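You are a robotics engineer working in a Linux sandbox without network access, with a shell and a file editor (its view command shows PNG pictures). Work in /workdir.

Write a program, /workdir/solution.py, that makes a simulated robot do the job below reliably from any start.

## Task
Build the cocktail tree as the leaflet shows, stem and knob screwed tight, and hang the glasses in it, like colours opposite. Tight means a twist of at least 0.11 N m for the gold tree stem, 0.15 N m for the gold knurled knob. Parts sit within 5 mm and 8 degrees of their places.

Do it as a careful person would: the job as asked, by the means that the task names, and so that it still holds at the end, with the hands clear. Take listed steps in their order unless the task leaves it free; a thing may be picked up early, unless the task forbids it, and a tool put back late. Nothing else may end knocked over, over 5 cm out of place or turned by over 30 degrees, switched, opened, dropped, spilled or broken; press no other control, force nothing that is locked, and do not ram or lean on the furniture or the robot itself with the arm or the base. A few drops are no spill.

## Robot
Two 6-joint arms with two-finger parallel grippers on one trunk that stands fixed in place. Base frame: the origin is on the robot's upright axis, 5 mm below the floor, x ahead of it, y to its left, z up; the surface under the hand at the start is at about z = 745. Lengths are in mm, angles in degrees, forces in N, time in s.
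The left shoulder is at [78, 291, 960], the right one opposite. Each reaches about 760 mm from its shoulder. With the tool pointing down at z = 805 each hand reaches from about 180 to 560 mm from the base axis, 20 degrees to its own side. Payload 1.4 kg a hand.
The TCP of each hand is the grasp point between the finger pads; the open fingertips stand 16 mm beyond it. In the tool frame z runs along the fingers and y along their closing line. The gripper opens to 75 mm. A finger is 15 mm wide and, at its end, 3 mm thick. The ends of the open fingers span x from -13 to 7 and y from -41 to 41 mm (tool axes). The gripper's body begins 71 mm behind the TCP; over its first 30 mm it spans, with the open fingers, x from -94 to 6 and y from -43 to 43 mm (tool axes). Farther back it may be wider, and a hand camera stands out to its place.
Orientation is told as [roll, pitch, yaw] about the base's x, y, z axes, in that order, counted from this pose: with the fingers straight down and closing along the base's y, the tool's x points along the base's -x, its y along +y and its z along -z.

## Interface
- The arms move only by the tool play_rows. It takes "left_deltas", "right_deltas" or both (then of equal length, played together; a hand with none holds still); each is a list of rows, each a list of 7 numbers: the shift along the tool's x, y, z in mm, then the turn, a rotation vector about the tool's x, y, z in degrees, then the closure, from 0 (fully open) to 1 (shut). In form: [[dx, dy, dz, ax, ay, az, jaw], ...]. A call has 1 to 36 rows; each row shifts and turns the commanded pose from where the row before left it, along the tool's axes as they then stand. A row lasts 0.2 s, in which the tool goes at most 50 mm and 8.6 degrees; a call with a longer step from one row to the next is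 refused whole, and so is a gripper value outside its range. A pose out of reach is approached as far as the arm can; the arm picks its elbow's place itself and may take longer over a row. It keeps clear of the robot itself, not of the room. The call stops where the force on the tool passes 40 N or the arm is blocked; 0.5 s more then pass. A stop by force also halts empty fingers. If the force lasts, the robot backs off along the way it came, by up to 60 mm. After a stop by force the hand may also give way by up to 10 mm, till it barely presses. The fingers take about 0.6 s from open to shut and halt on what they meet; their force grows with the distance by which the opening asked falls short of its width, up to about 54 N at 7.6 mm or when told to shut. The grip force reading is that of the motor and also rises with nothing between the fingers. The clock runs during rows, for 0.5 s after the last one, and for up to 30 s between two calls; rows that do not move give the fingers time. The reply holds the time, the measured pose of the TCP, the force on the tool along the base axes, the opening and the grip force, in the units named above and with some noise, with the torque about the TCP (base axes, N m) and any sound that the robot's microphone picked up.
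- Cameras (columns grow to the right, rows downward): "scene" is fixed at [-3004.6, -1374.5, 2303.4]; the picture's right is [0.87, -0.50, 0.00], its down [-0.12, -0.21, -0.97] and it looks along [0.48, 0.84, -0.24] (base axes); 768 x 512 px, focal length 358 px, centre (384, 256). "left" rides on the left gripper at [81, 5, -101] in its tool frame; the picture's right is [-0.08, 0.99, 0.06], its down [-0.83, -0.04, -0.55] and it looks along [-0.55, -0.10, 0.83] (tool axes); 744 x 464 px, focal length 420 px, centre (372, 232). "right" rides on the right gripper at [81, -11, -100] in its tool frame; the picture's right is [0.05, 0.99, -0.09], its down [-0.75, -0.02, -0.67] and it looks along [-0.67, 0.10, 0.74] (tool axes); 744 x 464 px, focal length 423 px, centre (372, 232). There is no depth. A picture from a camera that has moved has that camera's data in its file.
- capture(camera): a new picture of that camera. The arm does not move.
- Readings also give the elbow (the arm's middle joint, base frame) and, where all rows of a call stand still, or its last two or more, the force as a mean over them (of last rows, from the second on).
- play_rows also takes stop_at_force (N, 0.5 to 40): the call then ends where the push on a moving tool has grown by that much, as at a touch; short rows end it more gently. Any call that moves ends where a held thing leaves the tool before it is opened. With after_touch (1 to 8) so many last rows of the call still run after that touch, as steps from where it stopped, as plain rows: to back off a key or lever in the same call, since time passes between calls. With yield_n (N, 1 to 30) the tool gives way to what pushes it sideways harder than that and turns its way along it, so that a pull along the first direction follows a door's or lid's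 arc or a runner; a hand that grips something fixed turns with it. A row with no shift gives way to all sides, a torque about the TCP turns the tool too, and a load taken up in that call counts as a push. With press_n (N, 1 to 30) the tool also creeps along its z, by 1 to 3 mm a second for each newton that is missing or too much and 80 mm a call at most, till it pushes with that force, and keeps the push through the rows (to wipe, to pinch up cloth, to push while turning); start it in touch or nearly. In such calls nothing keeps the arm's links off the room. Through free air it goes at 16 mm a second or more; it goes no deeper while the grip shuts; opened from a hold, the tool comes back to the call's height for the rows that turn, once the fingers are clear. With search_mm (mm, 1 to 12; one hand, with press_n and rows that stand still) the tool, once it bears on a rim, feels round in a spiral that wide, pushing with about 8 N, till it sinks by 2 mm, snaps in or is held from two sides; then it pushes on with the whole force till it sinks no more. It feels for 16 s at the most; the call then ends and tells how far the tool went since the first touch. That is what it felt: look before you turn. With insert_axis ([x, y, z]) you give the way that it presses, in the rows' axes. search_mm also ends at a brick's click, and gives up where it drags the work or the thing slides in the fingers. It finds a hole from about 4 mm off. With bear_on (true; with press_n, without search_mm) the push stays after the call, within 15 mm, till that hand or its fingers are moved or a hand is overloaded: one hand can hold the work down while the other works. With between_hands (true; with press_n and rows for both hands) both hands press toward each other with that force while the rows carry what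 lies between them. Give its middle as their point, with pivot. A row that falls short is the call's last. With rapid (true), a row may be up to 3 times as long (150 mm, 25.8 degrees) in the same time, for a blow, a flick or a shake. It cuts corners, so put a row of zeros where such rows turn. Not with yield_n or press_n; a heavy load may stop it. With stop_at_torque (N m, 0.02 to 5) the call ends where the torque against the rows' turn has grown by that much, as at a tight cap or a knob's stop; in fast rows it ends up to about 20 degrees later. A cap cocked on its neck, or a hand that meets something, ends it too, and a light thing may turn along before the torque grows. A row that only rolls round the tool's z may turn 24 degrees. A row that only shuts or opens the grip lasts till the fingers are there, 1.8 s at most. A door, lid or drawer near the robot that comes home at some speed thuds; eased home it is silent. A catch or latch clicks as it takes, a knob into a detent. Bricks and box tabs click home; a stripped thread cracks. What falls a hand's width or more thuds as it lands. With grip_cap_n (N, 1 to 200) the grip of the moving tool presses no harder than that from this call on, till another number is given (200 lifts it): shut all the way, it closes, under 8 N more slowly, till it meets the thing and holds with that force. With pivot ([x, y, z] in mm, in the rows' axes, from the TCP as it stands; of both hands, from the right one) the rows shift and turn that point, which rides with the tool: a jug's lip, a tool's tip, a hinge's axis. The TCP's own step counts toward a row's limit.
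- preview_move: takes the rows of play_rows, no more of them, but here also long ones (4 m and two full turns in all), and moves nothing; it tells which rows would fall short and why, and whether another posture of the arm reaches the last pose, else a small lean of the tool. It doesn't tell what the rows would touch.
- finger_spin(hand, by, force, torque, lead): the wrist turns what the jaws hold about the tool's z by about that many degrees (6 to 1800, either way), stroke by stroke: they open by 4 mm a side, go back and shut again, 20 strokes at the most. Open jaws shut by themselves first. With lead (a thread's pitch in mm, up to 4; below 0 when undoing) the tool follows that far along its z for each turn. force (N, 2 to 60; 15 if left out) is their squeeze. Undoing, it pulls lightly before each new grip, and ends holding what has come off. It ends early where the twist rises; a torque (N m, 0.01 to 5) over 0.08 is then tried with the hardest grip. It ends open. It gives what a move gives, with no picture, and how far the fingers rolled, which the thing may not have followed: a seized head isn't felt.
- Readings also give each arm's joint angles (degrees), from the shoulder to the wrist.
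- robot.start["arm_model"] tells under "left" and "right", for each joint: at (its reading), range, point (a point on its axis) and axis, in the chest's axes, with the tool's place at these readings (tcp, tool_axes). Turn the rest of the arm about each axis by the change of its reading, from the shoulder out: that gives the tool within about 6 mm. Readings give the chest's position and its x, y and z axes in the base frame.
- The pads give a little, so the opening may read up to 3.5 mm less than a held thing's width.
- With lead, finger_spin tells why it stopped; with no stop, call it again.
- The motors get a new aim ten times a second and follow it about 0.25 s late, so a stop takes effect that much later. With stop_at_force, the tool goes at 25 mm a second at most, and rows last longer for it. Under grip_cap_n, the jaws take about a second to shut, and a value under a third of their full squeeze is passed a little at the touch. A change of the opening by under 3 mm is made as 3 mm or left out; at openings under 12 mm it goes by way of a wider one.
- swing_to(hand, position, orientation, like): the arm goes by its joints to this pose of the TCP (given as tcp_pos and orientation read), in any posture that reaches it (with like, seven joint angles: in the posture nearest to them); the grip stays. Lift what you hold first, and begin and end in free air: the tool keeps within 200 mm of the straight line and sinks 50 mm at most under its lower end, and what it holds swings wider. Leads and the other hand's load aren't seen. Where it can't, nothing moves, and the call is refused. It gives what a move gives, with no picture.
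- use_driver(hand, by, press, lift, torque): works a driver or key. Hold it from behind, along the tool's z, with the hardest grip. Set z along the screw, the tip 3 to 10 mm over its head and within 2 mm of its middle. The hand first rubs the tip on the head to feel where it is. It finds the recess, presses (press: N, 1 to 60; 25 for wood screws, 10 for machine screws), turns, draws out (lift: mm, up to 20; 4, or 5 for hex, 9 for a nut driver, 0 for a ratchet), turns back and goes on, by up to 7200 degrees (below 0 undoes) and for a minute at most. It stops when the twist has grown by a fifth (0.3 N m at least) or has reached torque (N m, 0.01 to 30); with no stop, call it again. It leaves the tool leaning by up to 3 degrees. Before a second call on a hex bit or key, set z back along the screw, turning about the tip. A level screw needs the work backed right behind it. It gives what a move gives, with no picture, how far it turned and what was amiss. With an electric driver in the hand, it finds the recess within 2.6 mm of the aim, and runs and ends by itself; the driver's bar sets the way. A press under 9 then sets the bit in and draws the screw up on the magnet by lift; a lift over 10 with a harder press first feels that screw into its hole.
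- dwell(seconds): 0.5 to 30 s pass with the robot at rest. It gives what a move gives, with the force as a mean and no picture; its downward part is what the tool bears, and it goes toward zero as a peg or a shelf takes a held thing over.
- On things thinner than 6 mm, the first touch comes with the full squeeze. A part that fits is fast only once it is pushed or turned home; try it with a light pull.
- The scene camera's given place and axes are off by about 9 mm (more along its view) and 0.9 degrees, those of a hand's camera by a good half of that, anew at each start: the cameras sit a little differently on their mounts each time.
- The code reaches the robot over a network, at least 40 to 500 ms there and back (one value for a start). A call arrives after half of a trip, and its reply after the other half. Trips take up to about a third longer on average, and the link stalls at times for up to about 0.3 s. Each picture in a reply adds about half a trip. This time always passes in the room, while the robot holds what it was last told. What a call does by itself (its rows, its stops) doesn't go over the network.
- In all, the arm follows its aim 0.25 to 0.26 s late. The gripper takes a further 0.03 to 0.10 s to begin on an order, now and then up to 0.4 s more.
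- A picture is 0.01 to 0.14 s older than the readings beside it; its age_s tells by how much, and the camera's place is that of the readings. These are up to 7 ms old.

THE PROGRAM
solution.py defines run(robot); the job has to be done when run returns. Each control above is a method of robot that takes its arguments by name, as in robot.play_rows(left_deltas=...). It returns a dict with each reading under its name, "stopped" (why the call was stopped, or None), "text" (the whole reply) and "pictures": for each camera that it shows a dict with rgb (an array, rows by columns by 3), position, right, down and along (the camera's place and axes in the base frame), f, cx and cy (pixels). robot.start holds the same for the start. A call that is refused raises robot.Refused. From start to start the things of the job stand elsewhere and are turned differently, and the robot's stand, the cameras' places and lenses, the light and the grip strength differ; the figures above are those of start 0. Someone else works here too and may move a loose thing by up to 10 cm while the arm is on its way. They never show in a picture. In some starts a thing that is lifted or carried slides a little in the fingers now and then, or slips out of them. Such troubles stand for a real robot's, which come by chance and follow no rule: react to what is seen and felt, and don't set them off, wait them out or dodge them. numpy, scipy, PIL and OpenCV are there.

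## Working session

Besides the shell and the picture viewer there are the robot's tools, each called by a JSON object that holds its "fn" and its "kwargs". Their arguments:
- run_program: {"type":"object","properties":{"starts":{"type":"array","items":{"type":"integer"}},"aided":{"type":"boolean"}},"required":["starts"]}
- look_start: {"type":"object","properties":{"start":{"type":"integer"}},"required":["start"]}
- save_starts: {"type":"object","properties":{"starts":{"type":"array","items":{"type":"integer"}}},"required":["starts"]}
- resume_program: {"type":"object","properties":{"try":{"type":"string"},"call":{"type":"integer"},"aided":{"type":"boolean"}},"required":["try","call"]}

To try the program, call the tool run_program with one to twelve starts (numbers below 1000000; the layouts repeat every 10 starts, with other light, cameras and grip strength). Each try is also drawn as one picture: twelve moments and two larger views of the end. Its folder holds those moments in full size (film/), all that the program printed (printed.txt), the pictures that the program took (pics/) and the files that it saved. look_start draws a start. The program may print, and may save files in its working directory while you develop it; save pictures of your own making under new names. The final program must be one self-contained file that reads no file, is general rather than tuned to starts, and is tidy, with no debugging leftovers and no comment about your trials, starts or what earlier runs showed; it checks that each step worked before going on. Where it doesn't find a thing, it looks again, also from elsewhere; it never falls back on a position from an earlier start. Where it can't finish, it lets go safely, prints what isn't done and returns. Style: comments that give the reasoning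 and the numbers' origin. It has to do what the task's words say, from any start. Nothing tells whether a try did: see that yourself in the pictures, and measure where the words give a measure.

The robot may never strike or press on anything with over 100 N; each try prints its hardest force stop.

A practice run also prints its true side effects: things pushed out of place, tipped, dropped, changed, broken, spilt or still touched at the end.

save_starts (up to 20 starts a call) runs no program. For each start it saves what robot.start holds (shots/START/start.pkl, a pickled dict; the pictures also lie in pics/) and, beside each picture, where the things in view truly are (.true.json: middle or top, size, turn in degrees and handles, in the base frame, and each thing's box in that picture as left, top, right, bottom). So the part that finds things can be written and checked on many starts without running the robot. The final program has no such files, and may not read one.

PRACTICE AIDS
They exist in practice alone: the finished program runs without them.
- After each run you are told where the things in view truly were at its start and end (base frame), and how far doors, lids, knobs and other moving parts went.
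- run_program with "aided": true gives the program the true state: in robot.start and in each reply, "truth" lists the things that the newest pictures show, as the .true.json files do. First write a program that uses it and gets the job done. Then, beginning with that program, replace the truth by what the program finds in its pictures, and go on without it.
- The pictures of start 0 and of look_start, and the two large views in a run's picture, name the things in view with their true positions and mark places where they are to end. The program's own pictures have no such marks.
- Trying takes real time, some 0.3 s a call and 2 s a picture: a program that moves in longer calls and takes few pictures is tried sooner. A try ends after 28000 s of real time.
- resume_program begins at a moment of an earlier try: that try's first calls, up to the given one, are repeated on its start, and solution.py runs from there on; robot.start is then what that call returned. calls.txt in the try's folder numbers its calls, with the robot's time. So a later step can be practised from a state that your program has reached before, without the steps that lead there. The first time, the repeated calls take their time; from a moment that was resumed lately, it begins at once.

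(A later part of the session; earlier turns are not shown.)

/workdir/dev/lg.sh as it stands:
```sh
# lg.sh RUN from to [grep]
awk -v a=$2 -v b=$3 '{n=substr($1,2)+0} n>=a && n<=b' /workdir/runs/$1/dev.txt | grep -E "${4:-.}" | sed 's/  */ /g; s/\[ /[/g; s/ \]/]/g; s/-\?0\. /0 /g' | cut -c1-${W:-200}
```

```bash
cd /workdir; wc -l src/*.py; cat src/j_build.py
```

```text
   104 src/a_base.py
   113 src/b_shape.py
    87 src/c_parts.py
   177 src/d_vision.py
   159 src/e_arm.py
   515 src/f_world.py
   273 src/g_motion.py
   386 src/h_plan.py
   280 src/i_handling.py
   581 src/j_build.py
  2675 total
# ======================================================================================================
# Building the tree
# ======================================================================================================

CROWN = Shape().add_turned([(130, 160), (130, 240)], GOLD).add_turned([(30, 0), (30, 160)], GOLD)  # a finished tree
SLOTS = [("stem", 0), ("hub", 0), ("knob", 0), *itertools.product(("branch", "glass"), range(4))]
DRAG = 110  # the stud creeps out of the fingertips under the pull, so they take it anew after this far
PATIENCE = 60  # steps for one slot; a failed one counts four times

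# For each loose fit: how far above its seat the part meets its pin or hole, and how well it has to be aimed.
FITS = {"hub": (STEM_LENGTH - COLLAR_TOP, 1.0), "branch": (PEG_LENGTH, 0.6), "glass": (GLASS_SINKS, 1.5)}

# A screwed part meets its stud `entry` above its seat and rests on the thread `thread` above it. It is pinched
# `head` above its base, where it is `width` wide. With `grip` (N) the pads slip at about 0.4 N m, well above
# the task's `tight`, and so guard the thread.
Screw = collections.namedtuple("Screw", "entry thread lead head width grip tight")
SCREWS = {STEM: Screw(11, 5, 1.25, 119, 36, 21, 0.11), KNOB: Screw(10, 5.5, 0.9, 28, 22.2, 200, 0.15)}
TWIST_MARGIN = 0.08  # N m; four times the scatter of a mean of three readings


class Builder(Handler):
    def __init__(self, robot):
        super().__init__(robot)
        self.tree, self.site, self.screwer, self.sought = {}, None, None, set()
        self.brought = set()  # the parts that have been laid within easy reach
        self.too_far = set()  # and those that could not be, which need not hold up the steps before theirs
        self.slack = collections.Counter()  # how often a screwed part was not felt to get tight
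        self.lanes = []  # (part, arm, joints, points): what a hand and a part that is hard to get at need kept free

    @property
    def foot(self):
        return self.world.loose(FOOT)[0]

    # ---- the building site

    def fence_in(self):
        """Everything needed lies in the hull of the parts and the robot; the leaflet stands somewhere behind it."""
        points = [apply(t.T, t.kind.skin) for t in self.world.loose()] + [box((0, 330), (-650, 650), [0])]
        edges = ConvexHull(np.vstack(points)[:, :2]).equations
        self.world.fence = edges[edges[:, 0] > 0.4] - [0, 0, 45]

    def choose_site(self):
        """A hand can point straight down at the knob only about 400 mm from its arm's base: the foot goes there."""
        world, start = self.world, self.foot.T[:3, 3]
        grid = box(range(290, 540, 10), range(-560, 561, 15), [world.height])
        way = grid - start
        cost = np.interp(norm(way, axis=1), (0, 14, 15, 1200), (0, 0.2, 2.5, 22))
        cost += np.clip(100 - world.table_margin(grid), 0, None) / 10
        cost[world.table_margin(grid) < 55] = np.inf
        for thing in world.loose():
            if thing.kind is not FOOT:
                offsets = (apply(thing.T, thing.kind.bulk[::15]) - start) * [1, 1, 0]
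                along = np.clip(offsets @ way.T / (norm(way, axis=1) ** 2 + 1), 0, 1)
                gaps = np.where(along > 0, norm(offsets[:, None] - along[..., None] * way, axis=-1), np.inf).min(0) - 90
                # The rest has to stay where it is; parts can be moved aside.
                cost += 100 * (gaps < 8) + (gaps < 30) if thing.kind is REST else 2.0 * (gaps < 15)
        costs = [cost + np.interp(norm((grid - arm.base)[:, :2], axis=1), (280, 350, 390, 420, 470, 480),
                                  (30, 0, 0, 2, 12, 1000)) + 20 * arm.dazzled for arm in self.arms]
        a, index = np.unravel_index(np.argmin(costs), (2, len(grid)))
        self.screwer, self.site = self.arms[a], grid[index]
        world.reserved = [(self.site, 150)] + [(at, 105) for at in np.linspace(start, self.site, 8)]

    def in_the_way(self):
        """The parts that lie in the foot's path or, once it has arrived, that the growing tree would cut off."""
        world, start = self.world, self.foot.T[:3, 3]
        way = (self.site - start) * [1, 1, 0]
        for thing in sorted(world.loose(*PARTS), key=world.remoteness):
            offsets = (apply(thing.T, thing.kind.skin) - start) * [1, 1, 0]
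            along = np.clip(offsets @ way / (way @ way + 1), 0, 1)
            if norm(way) > 15 and (norm(offsets - np.outer(along, way), axis=1)[along > 0] < 102).any():
                yield thing
            elif norm(way) <= 15 and thing.kind is not STEM and thing not in self.too_far:
                if not self.in_reach(thing, thing.T):
                    yield thing

    def best_grasp(self, thing, T, crowned):
        """(cost, arm, tool) for the thing at T if no other loose part were there, but perhaps the finished tree."""
        best = (np.inf,)
        for arm in self.arms:
            obstacles = Obstacles(self.world, arm, self.world.loose(*PARTS) + [thing], other_arm=False)
            obstacles.bodies += [(CROWN, pose(p=self.site), 5)] * crowned
            grasps, costs = taking(obstacles, thing.kind, squared_up(thing.kind, T))
            tool = squared_up(thing.kind, T) @ grasps.tools[np.unravel_index(costs.argmin(), costs.shape)]
            best = min(best, (costs.min(), arm, tool), key=lambda entry: entry[0])
        return best

    def in_reach(self, thing, T):
        return self.best_grasp(thing, T, True)[0] < 4

    def lane_gap(self, lane, thing, T):
        _, arm, joints, points = lane
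        alone = Obstacles(self.world, arm, other_arm=False, slack=100)
        alone.bodies = [(thing.kind.shape, T, 0)]
        return min(*alone.of_postures(joints, 60), *alone.of_spheres(points, 0))

    def relay(self):
        """The place where the arms would best pass each other a part by way of the table, if no others lay about."""
        grid = box(range(220, 700, 20), range(-300, 301, 20), [self.world.height])
        room = room_around(self.world, grid, self.world.loose(*PARTS))
        far = np.max([norm((grid - arm.base)[:, :2], axis=1) for arm in self.arms], axis=0)
        return grid[np.argmax(np.minimum(room, 60) - abs(far - 480) / 4)]

    def set_aside(self, thing, lanes=()):
        def suits(T):
            return all(self.lane_gap(lane, thing, T) > 14 for lane in lanes) and self.in_reach(thing, T)

        def places():
            stops = table_stops(self.world, thing)
            for stop in stops:  # a part that is left the wrong way up will have to be moved once more
                stop.cost, stop.suits = 0.9 * MOVE_COST * (stop.rest[2, 2] < 0.9), suits
                stop.cost += np.interp(norm(apply(stop.rest, thing.kind.shape.middle) - relay), (90, 160), (9, 0))
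            return [stop for stop in stops if norm(apply(stop.rest, thing.kind.shape.middle) - origin) > 40]

        origin, relay = thing.middle, self.relay()
        arm, stop, tool = self.fetch(thing, places, self.arms, "")
        self.put_down(arm, stop, tool)

    def make_way(self, thing, asking=()):
        """Helps a part for which no chain of picks and puts is found."""
        if thing.parent in self.arms:
            return self.lay_down(thing.parent)
        believed = thing.T
        self.look_anew(thing)
        if thing.misses or norm(step_between(believed, thing.T)) > 5:
            return None
        cost, *grasp = self.best_grasp(thing, thing.T, False)
        if np.isinf(cost):
            return self.draw_nearer(thing, asking)
        arm, tool = grasp
        if self.unblock(thing, arm, tool, np.zeros(3), asking):
            return None
        relay = self.relay()
        for other in sorted(self.world.loose(*PARTS), key=lambda t: norm(t.middle - relay)):
            if thing in self.brought and other not in (thing, *asking) and norm(other.middle - relay) < 150:
                return self.set_aside(other)
        self.brought.add(thing)
        self.pick(arm, thing, GRASPS[thing.kind].cost[:, None])  # it can be taken, but not left in a known pose
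        return self.lay_down(arm)

    def unblock(self, thing, arm, tool, way, asking):
        """Moves a part that is in the way of the hand or the thing as both go along `way`. Tells whether one was."""
        shifts = np.linspace(0, way, 4)
        joints = arm.joints_for(poses(np.eye(3), shifts) @ tool)
        self.lanes.append((thing, arm, joints, apply(thing.T, thing.kind.skin) + shifts[:, None]))
        for other in self.world.loose(*PARTS):
            if other not in (thing, *asking) and self.lane_gap(self.lanes[-1], other, other.T) < 8:
                try:
                    self.set_aside(other, [lane for lane in self.lanes[-3:] if lane[0] is thing])
                except NoWay:
                    self.make_way(other, (thing, *asking))
                return True
        return False

    def draw_nearer(self, wanted, asking):
        """Pushes a part toward the robot: with the fingertips if they reach it, else with a branch. Of several that
        lie too far away, the easiest goes first and so makes room for the others."""
        world, options = self.world, []
        far = [t for t in world.loose(*PARTS) if np.isinf(self.best_grasp(t, t.T, False)[0])]
        near = [t for t in world.loose(*PARTS) if t not in far]
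        rakes = [None] + [RAKE] * any(t.kind is BRANCH for t in near)
        for thing, arm, rake in itertools.product([wanted] if asking else far, self.arms, rakes):
            for leave_out in (near, []):
                push = plan_push(world, arm, thing, rake, leave_out)
                if not push:
                    break
                cost = push.cost + 5 * (rake is not None) + 2.5 * bool(leave_out)
                options.append((cost, thing, push, rake, leave_out))
        for _, thing, push, rake, leave_out in sorted(options, key=lambda option: option[0]):
            if not leave_out:
                return self.push(push.arm, thing) if rake is None else self.rake_in(push.arm, thing)
            if self.unblock(thing, push.arm, push.tool, push.way, asking):
                return None
        self.too_far.add(wanted)
        raise Trouble(f"the {wanted.kind.name} is out of reach")

    def rake_in(self, arm, thing):
        """Takes a branch by its peg end, and pushes with its ring until the fingers would do for the thing."""
        def bother(branch):
            obstacles, grasps = Obstacles(self.world, arm, [branch], other_arm=False), GRASPS[BRANCH]
            costs = grasp_costs(obstacles, grasps, branch.T).min(1) + MOVE_COST * (grasps.role != "rake")
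            return min(costs.min(), 2 * MOVE_COST) + self.world.remoteness(branch) / 300

        ahead = Stop(pose(BRANCH.rests[0][0], arm.base + [480, 0, -50]))
        self.fetch(min(set(self.world.loose(BRANCH)) - {thing}, key=bother), lambda: [ahead], [arm], "rake")
        before = np.inf
        while 740 < self.world.remoteness(thing) < before - 12:
            before = self.world.remoteness(thing)
            self.push(arm, thing)
            if np.isfinite(self.best_grasp(thing, thing.T, False)[0]):
                break

    def draw_foot(self):
        """Slides the foot, which is too heavy to lift, to the site by its stud."""
        world, foot, grasps = self.world, self.foot, GRASPS[FOOT]
        best = (np.inf,)
        for arm, share in itertools.product(self.arms, (1, 0.6, 0.3)):
            end = shifted(foot.T, share * (self.site - foot.T[:3, 3]) * [1, 1, 0])
            obstacles = Obstacles(world, arm, [foot], other_arm=False)
            onward = grasp_costs(obstacles, grasps, end) + grasps.cost[:, None] + 20 * (1 - share)
            total = (onward + grasp_costs(obstacles, grasps, foot.T)).min()
            best = min(best, (total, arm, onward, end), key=lambda entry: entry[0])
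        if np.isinf(best[0]):
            raise Trouble("the foot's stud is out of reach")
        _, arm, onward, end = best
        self.approach(arm, foot, onward)
        self.shut(arm, 7)  # under 8 N the fingers close slowly, and do not strike the unyielding stud
        self.shut(arm, grasps.force)
        begin = arm.T
        way = end[:3, 3] - foot.T[:3, 3]
        goal = begin[:3, 3] + way + 6 * unit(way)  # under this pull the hand is read some 6 mm ahead of where it is
        # The joints are so soft that the aim runs 50 mm or more ahead before the foot follows.
        for _ in range(12 + int(norm(way) / 8)):
            drawn, left = (arm.T - begin)[:3, 3] * [1, 1, 0], goal - arm.T[:3, 3]
            if left @ unit(way) < 3 or norm(drawn) > DRAG or norm(step_between(arm.read, arm.aim)[:3]) > 130:
                break
            step = unit(left * [1, 1, 0]) * np.clip(norm(left), 8, 24) + Z * (left[2] - 0.5)
            if self.play(arm, [shifted(arm.aim, step * k / 4) for k in (1, 2, 3, 4)])["stopped"] or arm.opening < 3:
                break
        world.shove(foot, drawn, 3 if arm.opening > 3 else 20)
        self.relax(arm)
        self.withdraw(arm, grasps.width[0])
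        self.look(arm)

    # ---- fitting parts

    def seat(self, slot):
        """The thing that carries a slot of the tree, and the slot's pose on it."""
        name, k = slot
        if name == "stem":
            return self.foot, pose(p=Z * BOSS_TOP)
        stem = self.tree["stem", 0]
        if name == "hub":  # with a corner toward the arm, no branch points straight at it or away from it
            outward = (stem.T[:3, 3] - self.screwer.base) * [1, 1, 0]
            return stem, pose(frame(Z, stem.T[:3, :3].T @ outward) @ rot(45 * Z), Z * COLLAR_TOP)
        if name == "knob":
            return stem, pose(p=Z * (COLLAR_TOP + HUB_HEIGHT))
        if name == "branch":
            return self.tree["hub", 0], pose(rot(90 * k * Z)) @ pose(p=(SOCKET_RADIUS, 0, HUB_HEIGHT))
        return self.tree["branch", k], pose(p=RING_MIDDLE - Z * GLASS_SINKS)

    def place_of(self, slot):
        parent, local = self.seat(slot)
        return parent.T @ local

    def height_over(self, thing, slot):
        return (inv(self.place_of(slot)) @ thing.T)[2, 3]

    def jostle(self, by):
        """Allows for the tree having slid or turned a little under a touch."""
        self.world.shove(self.foot, np.zeros(3), by)
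        if ("hub", 0) in self.tree:
            self.world.loosen(self.tree["hub", 0], spread(0, (0, 0, 2 * by)))

    def is_at(self, thing, slot, height=3.5):
        """Whether a thing stands in a slot, or at most `height` above it. The task allows 5 mm and 8 degrees."""
        off = inv(self.place_of(slot)) @ thing.T
        turn = norm(rotvec(off)) if thing.kind is BRANCH else angle_between(off[:3, 2], Z)
        return norm([*off[:2, 3], off[2, 3] - np.clip(off[2, 3], 0, height - 3.5)]) < 3.5 and turn < 6
< truncated lines 271-294 >
....skin[:, 2] < 30])
        marks = np.vstack([marks, apply(self.place_of(slot), circle(len(marks)) * 20)])
        expected, clear, eyes = self.place_of(slot), arm.aim, []

        def line_up(aside):
            for _ in range(3):
                self.check_hold(arm, watcher)
                lost = parent.misses > (0 if self.foot.misses else 1)
                if lost or norm((self.place_of(slot) - expected)[:3, 3]) > 20:
                    raise Trouble("the tree is not where it was")
                T = shifted(self.place_of(slot), aside + Z * (entry + 3.5))
                far = norm((T - thing.T)[:2, 3]) > 2 + 2 * within
                if thing.misses > 1 or not self.steer(arm, T, 2 * within if far else within):
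                    return False
                if not far:
                    break
            return True

        for attempt in range(8):
            if attempt in (0, 2, 5):  # what one line of sight leaves in doubt, another one shows
                watcher = self.inspect(marks, (200, 240, 290, 350, 430), (20, 27, 35, 45), [thing, parent], eyes)
                eyes.append(self.other(arm).camera.T[:3, 3])
            # If the aim was true and it still does not go in, the pictures are a little off: try all round.
            if line_up(rot(137 * attempt * Z) @ X * 0.4 * attempt * (attempt > 1)):
                above = arm.aim
                if self.press_home(arm, slot, entry, seated):
                    self.check_hold(arm, watcher)  # before it is let go
                    if thing.misses < 2 and norm(apply(inv(self.place_of(slot)), thing.T[:3, 3]) - Z * seated) < 4:
                        return watcher
                self.glide(arm, above)
            else:
                self.glide(arm, clear)
            if thing.misses > 3:  # neither camera finds it as it is believed to sit in the fingers
                break
        self.lay_down(arm)  # to be taken afresh
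        raise Trouble(f"the {thing.kind.name} does not go onto its seat")

    def press_home(self, arm, slot, entry, seated):
        """Aims below the seat; the arm then presses with about 0.4 N for each mm that it cannot go."""
        def sink(by):
            count = int(by / 3) + 1
            self.freely(arm, [shifted(arm.aim, -Z * by * (k + 1) / count) for k in range(count)])
            return self.height_over(arm.held, slot)

        height = sink(self.height_over(arm.held, slot) - max(seated - 6, entry - 12))
        self.jostle(0.6)
        entered = max(entry - 3.5, (entry + seated) / 2)
        for radius in (4, 7):  # it stands on the rim; the joints' friction leaves a mm or two of such a circle
            if height > entered:
                self.freely(arm, [shifted(arm.aim, out * radius) for out in circle(10)] + [arm.aim])
                height = self.height_over(arm.held, slot)
        if height > entered:
            return False
        for push in range(4):
            if height < seated + 1.2 and (push or entry - seated < 9):
                return True
            if push:  # rocking frees a part that has wedged
                at = inv(arm.T) @ arm.held.T
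                self.freely(arm, [arm.aim @ at @ pose(rot(2.5 * axis)) @ inv(at) for axis in circle(4)] + [arm.aim])
            height = sink(7 if push else min(height - seated + 6, 24))
        return height < seated + 2

    def enter(self, slot, thing, lift=0.0):
        """From now on counts the thing as a part of the tree."""
        parent, local = self.seat(slot)
        if thing.parent in self.arms:
            thing.parent.held = None
        elif thing.kind is HUB:
            local = pose(inv(parent.T) @ thing.T, local[:3, 3])
        self.world.attach(thing, parent, shifted(local, Z * lift), spread(2, (3, 3, 6)))
        self.tree[slot] = thing

    def disown(self, slot):
        """Takes what is in a slot for a loose part again."""
        thing = self.tree.pop(slot)
        thing.seated = False
        self.world.attach(thing, self.world.table, inv(self.world.table.T) @ thing.T, spread(3, 4))

    def verify(self, slot, since):
        """Makes sure, by two sightings after the first `since`, that a part sits in its slot."""
        world, thing, (_, local) = self.world, self.tree[slot], self.seat(slot)
        for _ in range(4):
            fine = self.is_at(thing, slot)
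            if len(thing.seen_from) >= since + 2 + (not fine):
                break
            self.look_anew(thing, elevations=(28, 38, 20, 50))
        if len(thing.seen_from) > since and fine:
            return world.pin(thing, local[:3, 3], {STEM: 0.1, HUB: 0.3, KNOB: 0.3}.get(thing.kind, 1.5))
        self.disown(slot)
        if len(thing.seen_from) == since:
            self.lost_at = thing.middle
            world.forget(thing)
        raise Trouble(f"the {thing.kind.name} does not sit in its place")

    def fit(self, slot, thing, entry, within):
        """Puts the hub, a branch or a glass into its slot."""
        if thing.parent not in self.arms and self.is_at(thing, slot):
            self.enter(slot, thing)
            return self.verify(slot, len(thing.seen_from))
        arm, _, tool = self.fetch(thing, lambda: [Stop(self.place_of(slot))], self.arms, "seat")
        watcher = self.insert(arm, slot, tool, entry, 0, within)
        since = len(thing.seen_from)
        self.enter(slot, thing)
        self.relax(arm)
        self.withdraw(arm, arm.opening)
        for looker in filter(None, (arm, watcher)):
            self.look(looker)
        return self.verify(slot, since)

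    # ---- screwing

    def over_axis(self, arm, T, rolls):
        """Tool poses that pinch T's origin from above at the rolls, leaning outward no more than the reach asks."""
        outward = unit((T[:3, 3] - arm.base) * [1, 1, 0])
        leans = np.array([rot(lean * np.cross(outward, Z)) for lean in np.arange(0, 14, 0.5)])
        R = leans @ np.array([rot(roll * Z) @ frame(-Z, -outward) for roll in rolls])[:, None]
        R = swing(Z, self.foot.T[:3, 2]) @ R
        tools = poses(R, T[:3, 3] - R @ SPIN_PINCH)
        fine = np.isfinite(reach_cost(arm.joints_for(tools)))
        if not fine.any(1).all():
            raise Trouble("the tree is too far away for screwing")
        return tools[np.arange(len(tools)), fine.argmax(1)]

    def roll_of(self, arm):
        inward = unit((arm.base - arm.T[:3, 3]) * [1, 1, 0])
        return np.arctan2(np.cross(inward, arm.T[:3, 0])[2], inward @ arm.T[:3, 0]) / DEG

    def stroke(self, arm, T, to, step, **options):
        roll = self.roll_of(arm)
        rolls = np.linspace(roll, to, 2 + int(abs(to - roll) / step))
        return self.play(arm, list(Posture(arm, arm.joints_for(self.over_axis(arm, T, rolls))).tool), **options)

    def screw(self, slot, thing, screw):
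        """Sets the stem or the knob on its thread, unless it stands there already, and screws it tight."""
        arm = self.screwer

        def pinch(lift):
            return self.place_of(slot) @ pose(p=Z * (screw.head + lift))

        if thing.parent not in self.arms and self.is_at(thing, slot, screw.thread + 2):
            arm.jaw = 1 - opening_for(screw.width + 10) / 75
            self.go(arm, self.hover(arm, self.over_axis(arm, pinch(3), [85])[0], back=BACK_OFF))
            self.look(arm)
            self.move(arm, self.over_axis(arm, pinch(3), [85])[0], 8, within=2)
        else:
            self.fetch(thing, lambda: [Stop(self.place_of(slot))], [arm], "spin")
            tool = self.aligned(arm, self.over_axis(arm, pinch(0), [85])[0], self.place_of(slot))
            arm.adrift = True  # the strokes need the commanded pose exactly
            self.insert(arm, slot, tool, screw.entry, screw.thread, 0.8)
            lift = apply(inv(pinch(0)) @ arm.T, SPIN_PINCH)[2]
            self.stroke(arm, pinch(lift - 3), -90, 7)  # the first half turn, with a light push, makes the thread catch
        self.enter(slot, thing, screw.thread)
        try:
            tight = self.tighten(arm, pinch, screw)
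            thing.local, since, arm.adrift = self.seat(slot)[1], len(thing.seen_from), True
            self.withdraw(arm, screw.width)
        except Trouble:
            self.disown(slot)
            raise
        self.jostle(4)
        self.look(arm)
        self.verify(slot, since)
        self.slack[thing.kind] = 0 if tight else self.slack[thing.kind] + 1
        if 0 < self.slack[thing.kind] < 3:
            self.disown(slot)
            raise Trouble(f"the {thing.kind.name} was not felt to get tight")

    def tighten(self, arm, pinch, screw):
        """Turns a screw by half a turn for each grip; returns whether it got tight."""
        grip, lag = screw.grip, np.zeros(3)
        for stroke in range(1, int(2 * screw.thread / screw.lead) + 9):
            axis = pinch(max(0.0, screw.thread - stroke * screw.lead / 2) + 1)
            self.open(arm, opening_for(screw.width + 10))
            for _ in range(3):
                self.stroke(arm, shifted(axis, lag), 90, 15, rapid=True)
                miss = axis[:3, 3] - apply(arm.T, SPIN_PINCH)
                lag += 0.5 * miss * (norm(miss) < 10)
                if norm(miss) < 3:
                    break
            else:
                return False
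            self.shut(arm, grip)
            if arm.opening < screw.width - 8:
                return False
            twist = self.run_down(arm, shifted(axis, lag), screw.tight + TWIST_MARGIN)
            if twist > TWIST_MARGIN:
                self.relax(arm)
                grip = min(200, 1.3 * grip)  # if it is not tight yet, the fingers have slipped
            if twist > screw.tight + TWIST_MARGIN:
                return True
        return False

    def run_down(self, arm, axis, enough):
        """One stroke. Returns the greatest twist, beyond the arm's idle one, that lasted for three readings."""
        roll, raised, most, begin = 90, [], 0, apply(arm.T, SPIN_PINCH)
        while roll > -88 and len(raised) < 15 and most <= enough:
            roll = max(roll - (2 if raised else 20), -90)
            self.stroke(arm, axis, roll, 7.5)
            excess = arm.twist - np.median(arm.idle_twists or [arm.twist])
            if norm(apply(arm.T, SPIN_PINCH) - begin) > 9:  # slipping pads roll off sideways
                break
            if excess > (0.05 if raised else 0.1):  # single readings scatter by 0.03 N m
                raised.append(excess)
                most = max(most, sum(raised[-3:]) / 3)
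            elif most > TWIST_MARGIN:  # the pads have begun to slip
                break
            else:
                raised = []
                arm.idle_twists.append(arm.twist)
        return most

    # ---- the job

    def due(self, free):
        """The next of the free slots in the leaflet's order, and the kinds that may go there."""
        name = free[0][0]
        if name not in ("branch", "glass"):
            return free[0], [kind for kind in KINDS if kind.name == name]
        # The far side comes first, while nothing is in the way.
        slot = max((s for s in free if s[0] == name),
                   key=lambda s: min(norm(self.place_of(s)[:3, 3] - arm.base) for arm in self.arms))
        if name == "branch":
            return slot, [BRANCH]
        hung = [((k - slot[1]) % 2 == 0, thing.kind) for (name, k), thing in self.tree.items() if name == "glass"]
        return slot, [kind for kind in GLASSES if all(opposite == (other is kind) for opposite, other in hung)]

    def find(self, kinds, in_hand):
        """Searches for whatever has newly gone missing, and in any case for the foot and a part of the kinds."""
        world = self.world

        def at_hand():
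            return world.loose(FOOT) and (in_hand or world.loose(*kinds))

        if not at_hand() or set(world.lacking()) - self.sought:
            self.survey(set(KINDS) - self.sought | {FOOT, *kinds}, self.lost_at)
            self.fence_in()
        self.sought, world.elusive = {REST, *world.lacking()}, [] if at_hand() else world.elusive + kinds
        if not at_hand():
            raise Trouble(f"the {kinds[0].name if world.loose(FOOT) else 'foot'} is nowhere to be seen")

    def next_step(self, free):
        """Does whatever is due next."""
        world, (slot, kinds) = self.world, self.due(free)
        held = next((arm.held for arm in self.arms if arm.held), None)
        if held and held.kind not in kinds:
            return self.set_aside(held)
        self.find(kinds, held)
        if slot[0] == "stem":
            self.choose_site()
            for thing in self.in_the_way():
                return self.set_aside(held or thing)
            if norm((self.site - self.foot.T[:3, 3])[:2]) > 15:
                return self.set_aside(held) if held else self.draw_foot()
        self.site = self.foot.T[:3, 3]
        world.reserved = [(self.site, 150)]
        thing = held or min(world.loose(*kinds), key=lambda t: world.remoteness(t) * (not self.is_at(t, slot)))
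        if thing.kind in SCREWS:
            return self.screw(slot, thing, SCREWS[thing.kind])
        return self.fit(slot, thing, *FITS[slot[0]])

    def build(self):
        """Works until the tree is done, or until too many steps in a row have not added to it."""
        steps = []
        while len(self.tree) < len(SLOTS) and steps.count(len(self.tree)) < PATIENCE:
            steps.append(len(self.tree))
            try:
                try:
                    self.next_step([slot for slot in SLOTS if slot not in self.tree])
                except NoWay as trouble:
                    self.make_way(trouble.thing)
            except Trouble as trouble:
                self.setback(trouble)
                steps += [len(self.tree)] * 3

    def setback(self, trouble):
        print(f"Setback: {trouble}.")
        self.call("dwell", seconds=2)  # time for emptied fingers to shut and for a fallen thing to come to rest
        slipped = [self.lost_load(arm) for arm in self.arms]
        if self.attempted is not None and not any(slipped):
            self.world.unlucky.append(self.attempted)

    def finish(self):
        """Lays down whatever is still held, takes the hands clear and tells what is not done."""
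        for arm, _ in itertools.product(self.arms, range(3)):
            try:
                if arm.held:
                    self.lay_down(arm)
                self.park(arm)
            except Trouble as trouble:
                self.setback(trouble)
        left = collections.Counter(name for name, k in SLOTS if (name, k) not in self.tree)
        faults = [f"the {kind.name} was not felt to get tight" for kind, count in self.slack.items() if count]
        faults += [f"{count} x {name} not in the tree" for name, count in left.items()]
        print("Not done: " + "; ".join(faults) + "." if faults else "The tree is built and the glasses hang in it.")


def run(robot):
    builder = Builder(robot)
    builder.build()
    builder.finish()
```

```bash
cd /workdir/dev; W=170 bash lg.sh 056_start12 300 480 '>>' | head -70
```

```text
[310 539] >> put_down right stop[703.2 -75.1 766.4][-0.2 -0.1 1.] 
[319 554] >> set_aside branch[762.5 -209.8 767.3]
[319 554] >> fetch branch[762.5 -209.8 767.3] 
[319 554] >> make_way branch[762.5 -209.8 767.3]
[319 554] >> look_anew branch[762.5 -209.8 767.3]
[321 557] >> set_aside purple glass[361.1 -319.5 783.7]
[321 557] >> fetch purple glass[361.1 -319.5 783.7] 
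[321 557] >> pick right purple glass[361.1 -319.5 783.7] 
[331 573] >> put_down right stop[560 -220 745.8][0 0 1.] 
[338 582] >> set_aside branch[764. -212.8 767.2]
[338 582] >> fetch branch[764. -212.8 767.2] 
[338 582] >> make_way branch[764. -212.8 767.2]
[338 582] >> look_anew branch[764. -212.8 767.2]
[340 587] >> set_aside purple glass[559.8 -220.8 782.9] 
[340 587] >> fetch purple glass[559.8 -220.8 782.9] 
[340 587] >> pick right purple glass[559.8 -220.8 782.9] 
[350 602] >> put_down right stop[460 -280 745.8][0 0 1.] 
[359 612] >> set_aside branch[763.3 -211.1 767.2]
[359 612] >> fetch branch[763.3 -211.1 767.2] 
[359 612] >> make_way branch[763.3 -211.1 767.2]
[359 612] >> look_anew branch[763.3 -211.1 767.2]
[361 619] >> set_aside purple glass[458.7 -279.4 782.8]
[361 619] >> fetch purple glass[458.7 -279.4 782.8] 
[361 619] >> pick right purple glass[458.7 -279.4 782.8] 
[371 633] >> put_down right stop[560 -220 745.7][0 0 1.] 
[380 647] >> set_aside branch[763. -210.5 767.2]
[380 647] >> fetch branch[763. -210.5 767.2] 
[380 647] >> make_way branch[763. -210.5 767.2]
[380 647] >> look_anew branch[763. -210.5 767.2]
[382 653] >> set_aside purple glass[559.5 -221.2 782.8] 
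[382 653] >> fetch purple glass[559.5 -221.2 782.8] 
[382 653] >> pick right purple glass[559.5 -221.2 782.8] 
[391 668] >> put_down right stop[460 -280 745.7][0 0 1.] 
[398 677] >> set_aside branch[763.1 -210.6 767.2]
[398 677] >> fetch branch[763.1 -210.6 767.2] 
[398 677] >> make_way branch[763.1 -210.6 767.2]
[398 677] >> look_anew branch[763.1 -210.6 767.2]
[400 683] >> set_aside purple glass[460.3 -279.1 782.7]
[400 683] >> fetch purple glass[460.3 -279.1 782.7] 
[400 683] >> pick right purple glass[460.3 -279.1 782.7] 
[411 697] >> put_down right stop[560 -220 745.7][0 0 1.] 
[420 711] >> set_aside branch[763. -210.3 767.2]
[420 711] >> fetch branch[763. -210.3 767.2] 
[420 711] >> make_way branch[763. -210.3 767.2]
[420 711] >> look_anew branch[763. -210.3 767.2]
[422 717] >> set_aside purple glass[560.8 -221.9 782.8] 
[422 717] >> fetch purple glass[560.8 -221.9 782.8] 
[422 717] >> pick right purple glass[560.8 -221.9 782.8] 
[434 735] >> put_down right stop[460 -280 745.7][0 0 1.] 
[441 743] >> set_aside branch[762.8 -210.2 767.3]
[441 743] >> fetch branch[762.8 -210.2 767.3] 
[441 743] >> make_way branch[762.8 -210.2 767.3]
[441 743] >> look_anew branch[762.8 -210.2 767.3]
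[443 749] >> set_aside purple glass[460.4 -280.6 782.8]
[443 749] >> fetch purple glass[460.4 -280.6 782.8] 
[443 749] >> pick right purple glass[460.4 -280.6 782.8] 
[451 760] >> put_down right stop[560 -220 745.8][0 0 1.] 
[459 775] >> set_aside branch[763. -210.1 767.4]
[459 775] >> fetch branch[763. -210.1 767.4] 
[459 775] >> make_way branch[763. -210.1 767.4]
[459 775] >> look_anew branch[763. -210.1 767.4]
[461 782] >> set_aside purple glass[558.1 -221.8 783.1] 
[461 782] >> fetch purple glass[558.1 -221.8 783.1] 
[461 782] >> pick right purple glass[558.1 -221.8 783.1] 
[472 798] >> put_down right stop[460 -280 745.8][0 0 1.] 
[480 808] >> set_aside branch[763. -210.1 767.4]
[480 808] >> fetch branch[763. -210.1 767.4] 
[480 808] >> make_way branch[763. -210.1 767.4]
[480 808] >> look_anew branch[763. -210.1 767.4]
```

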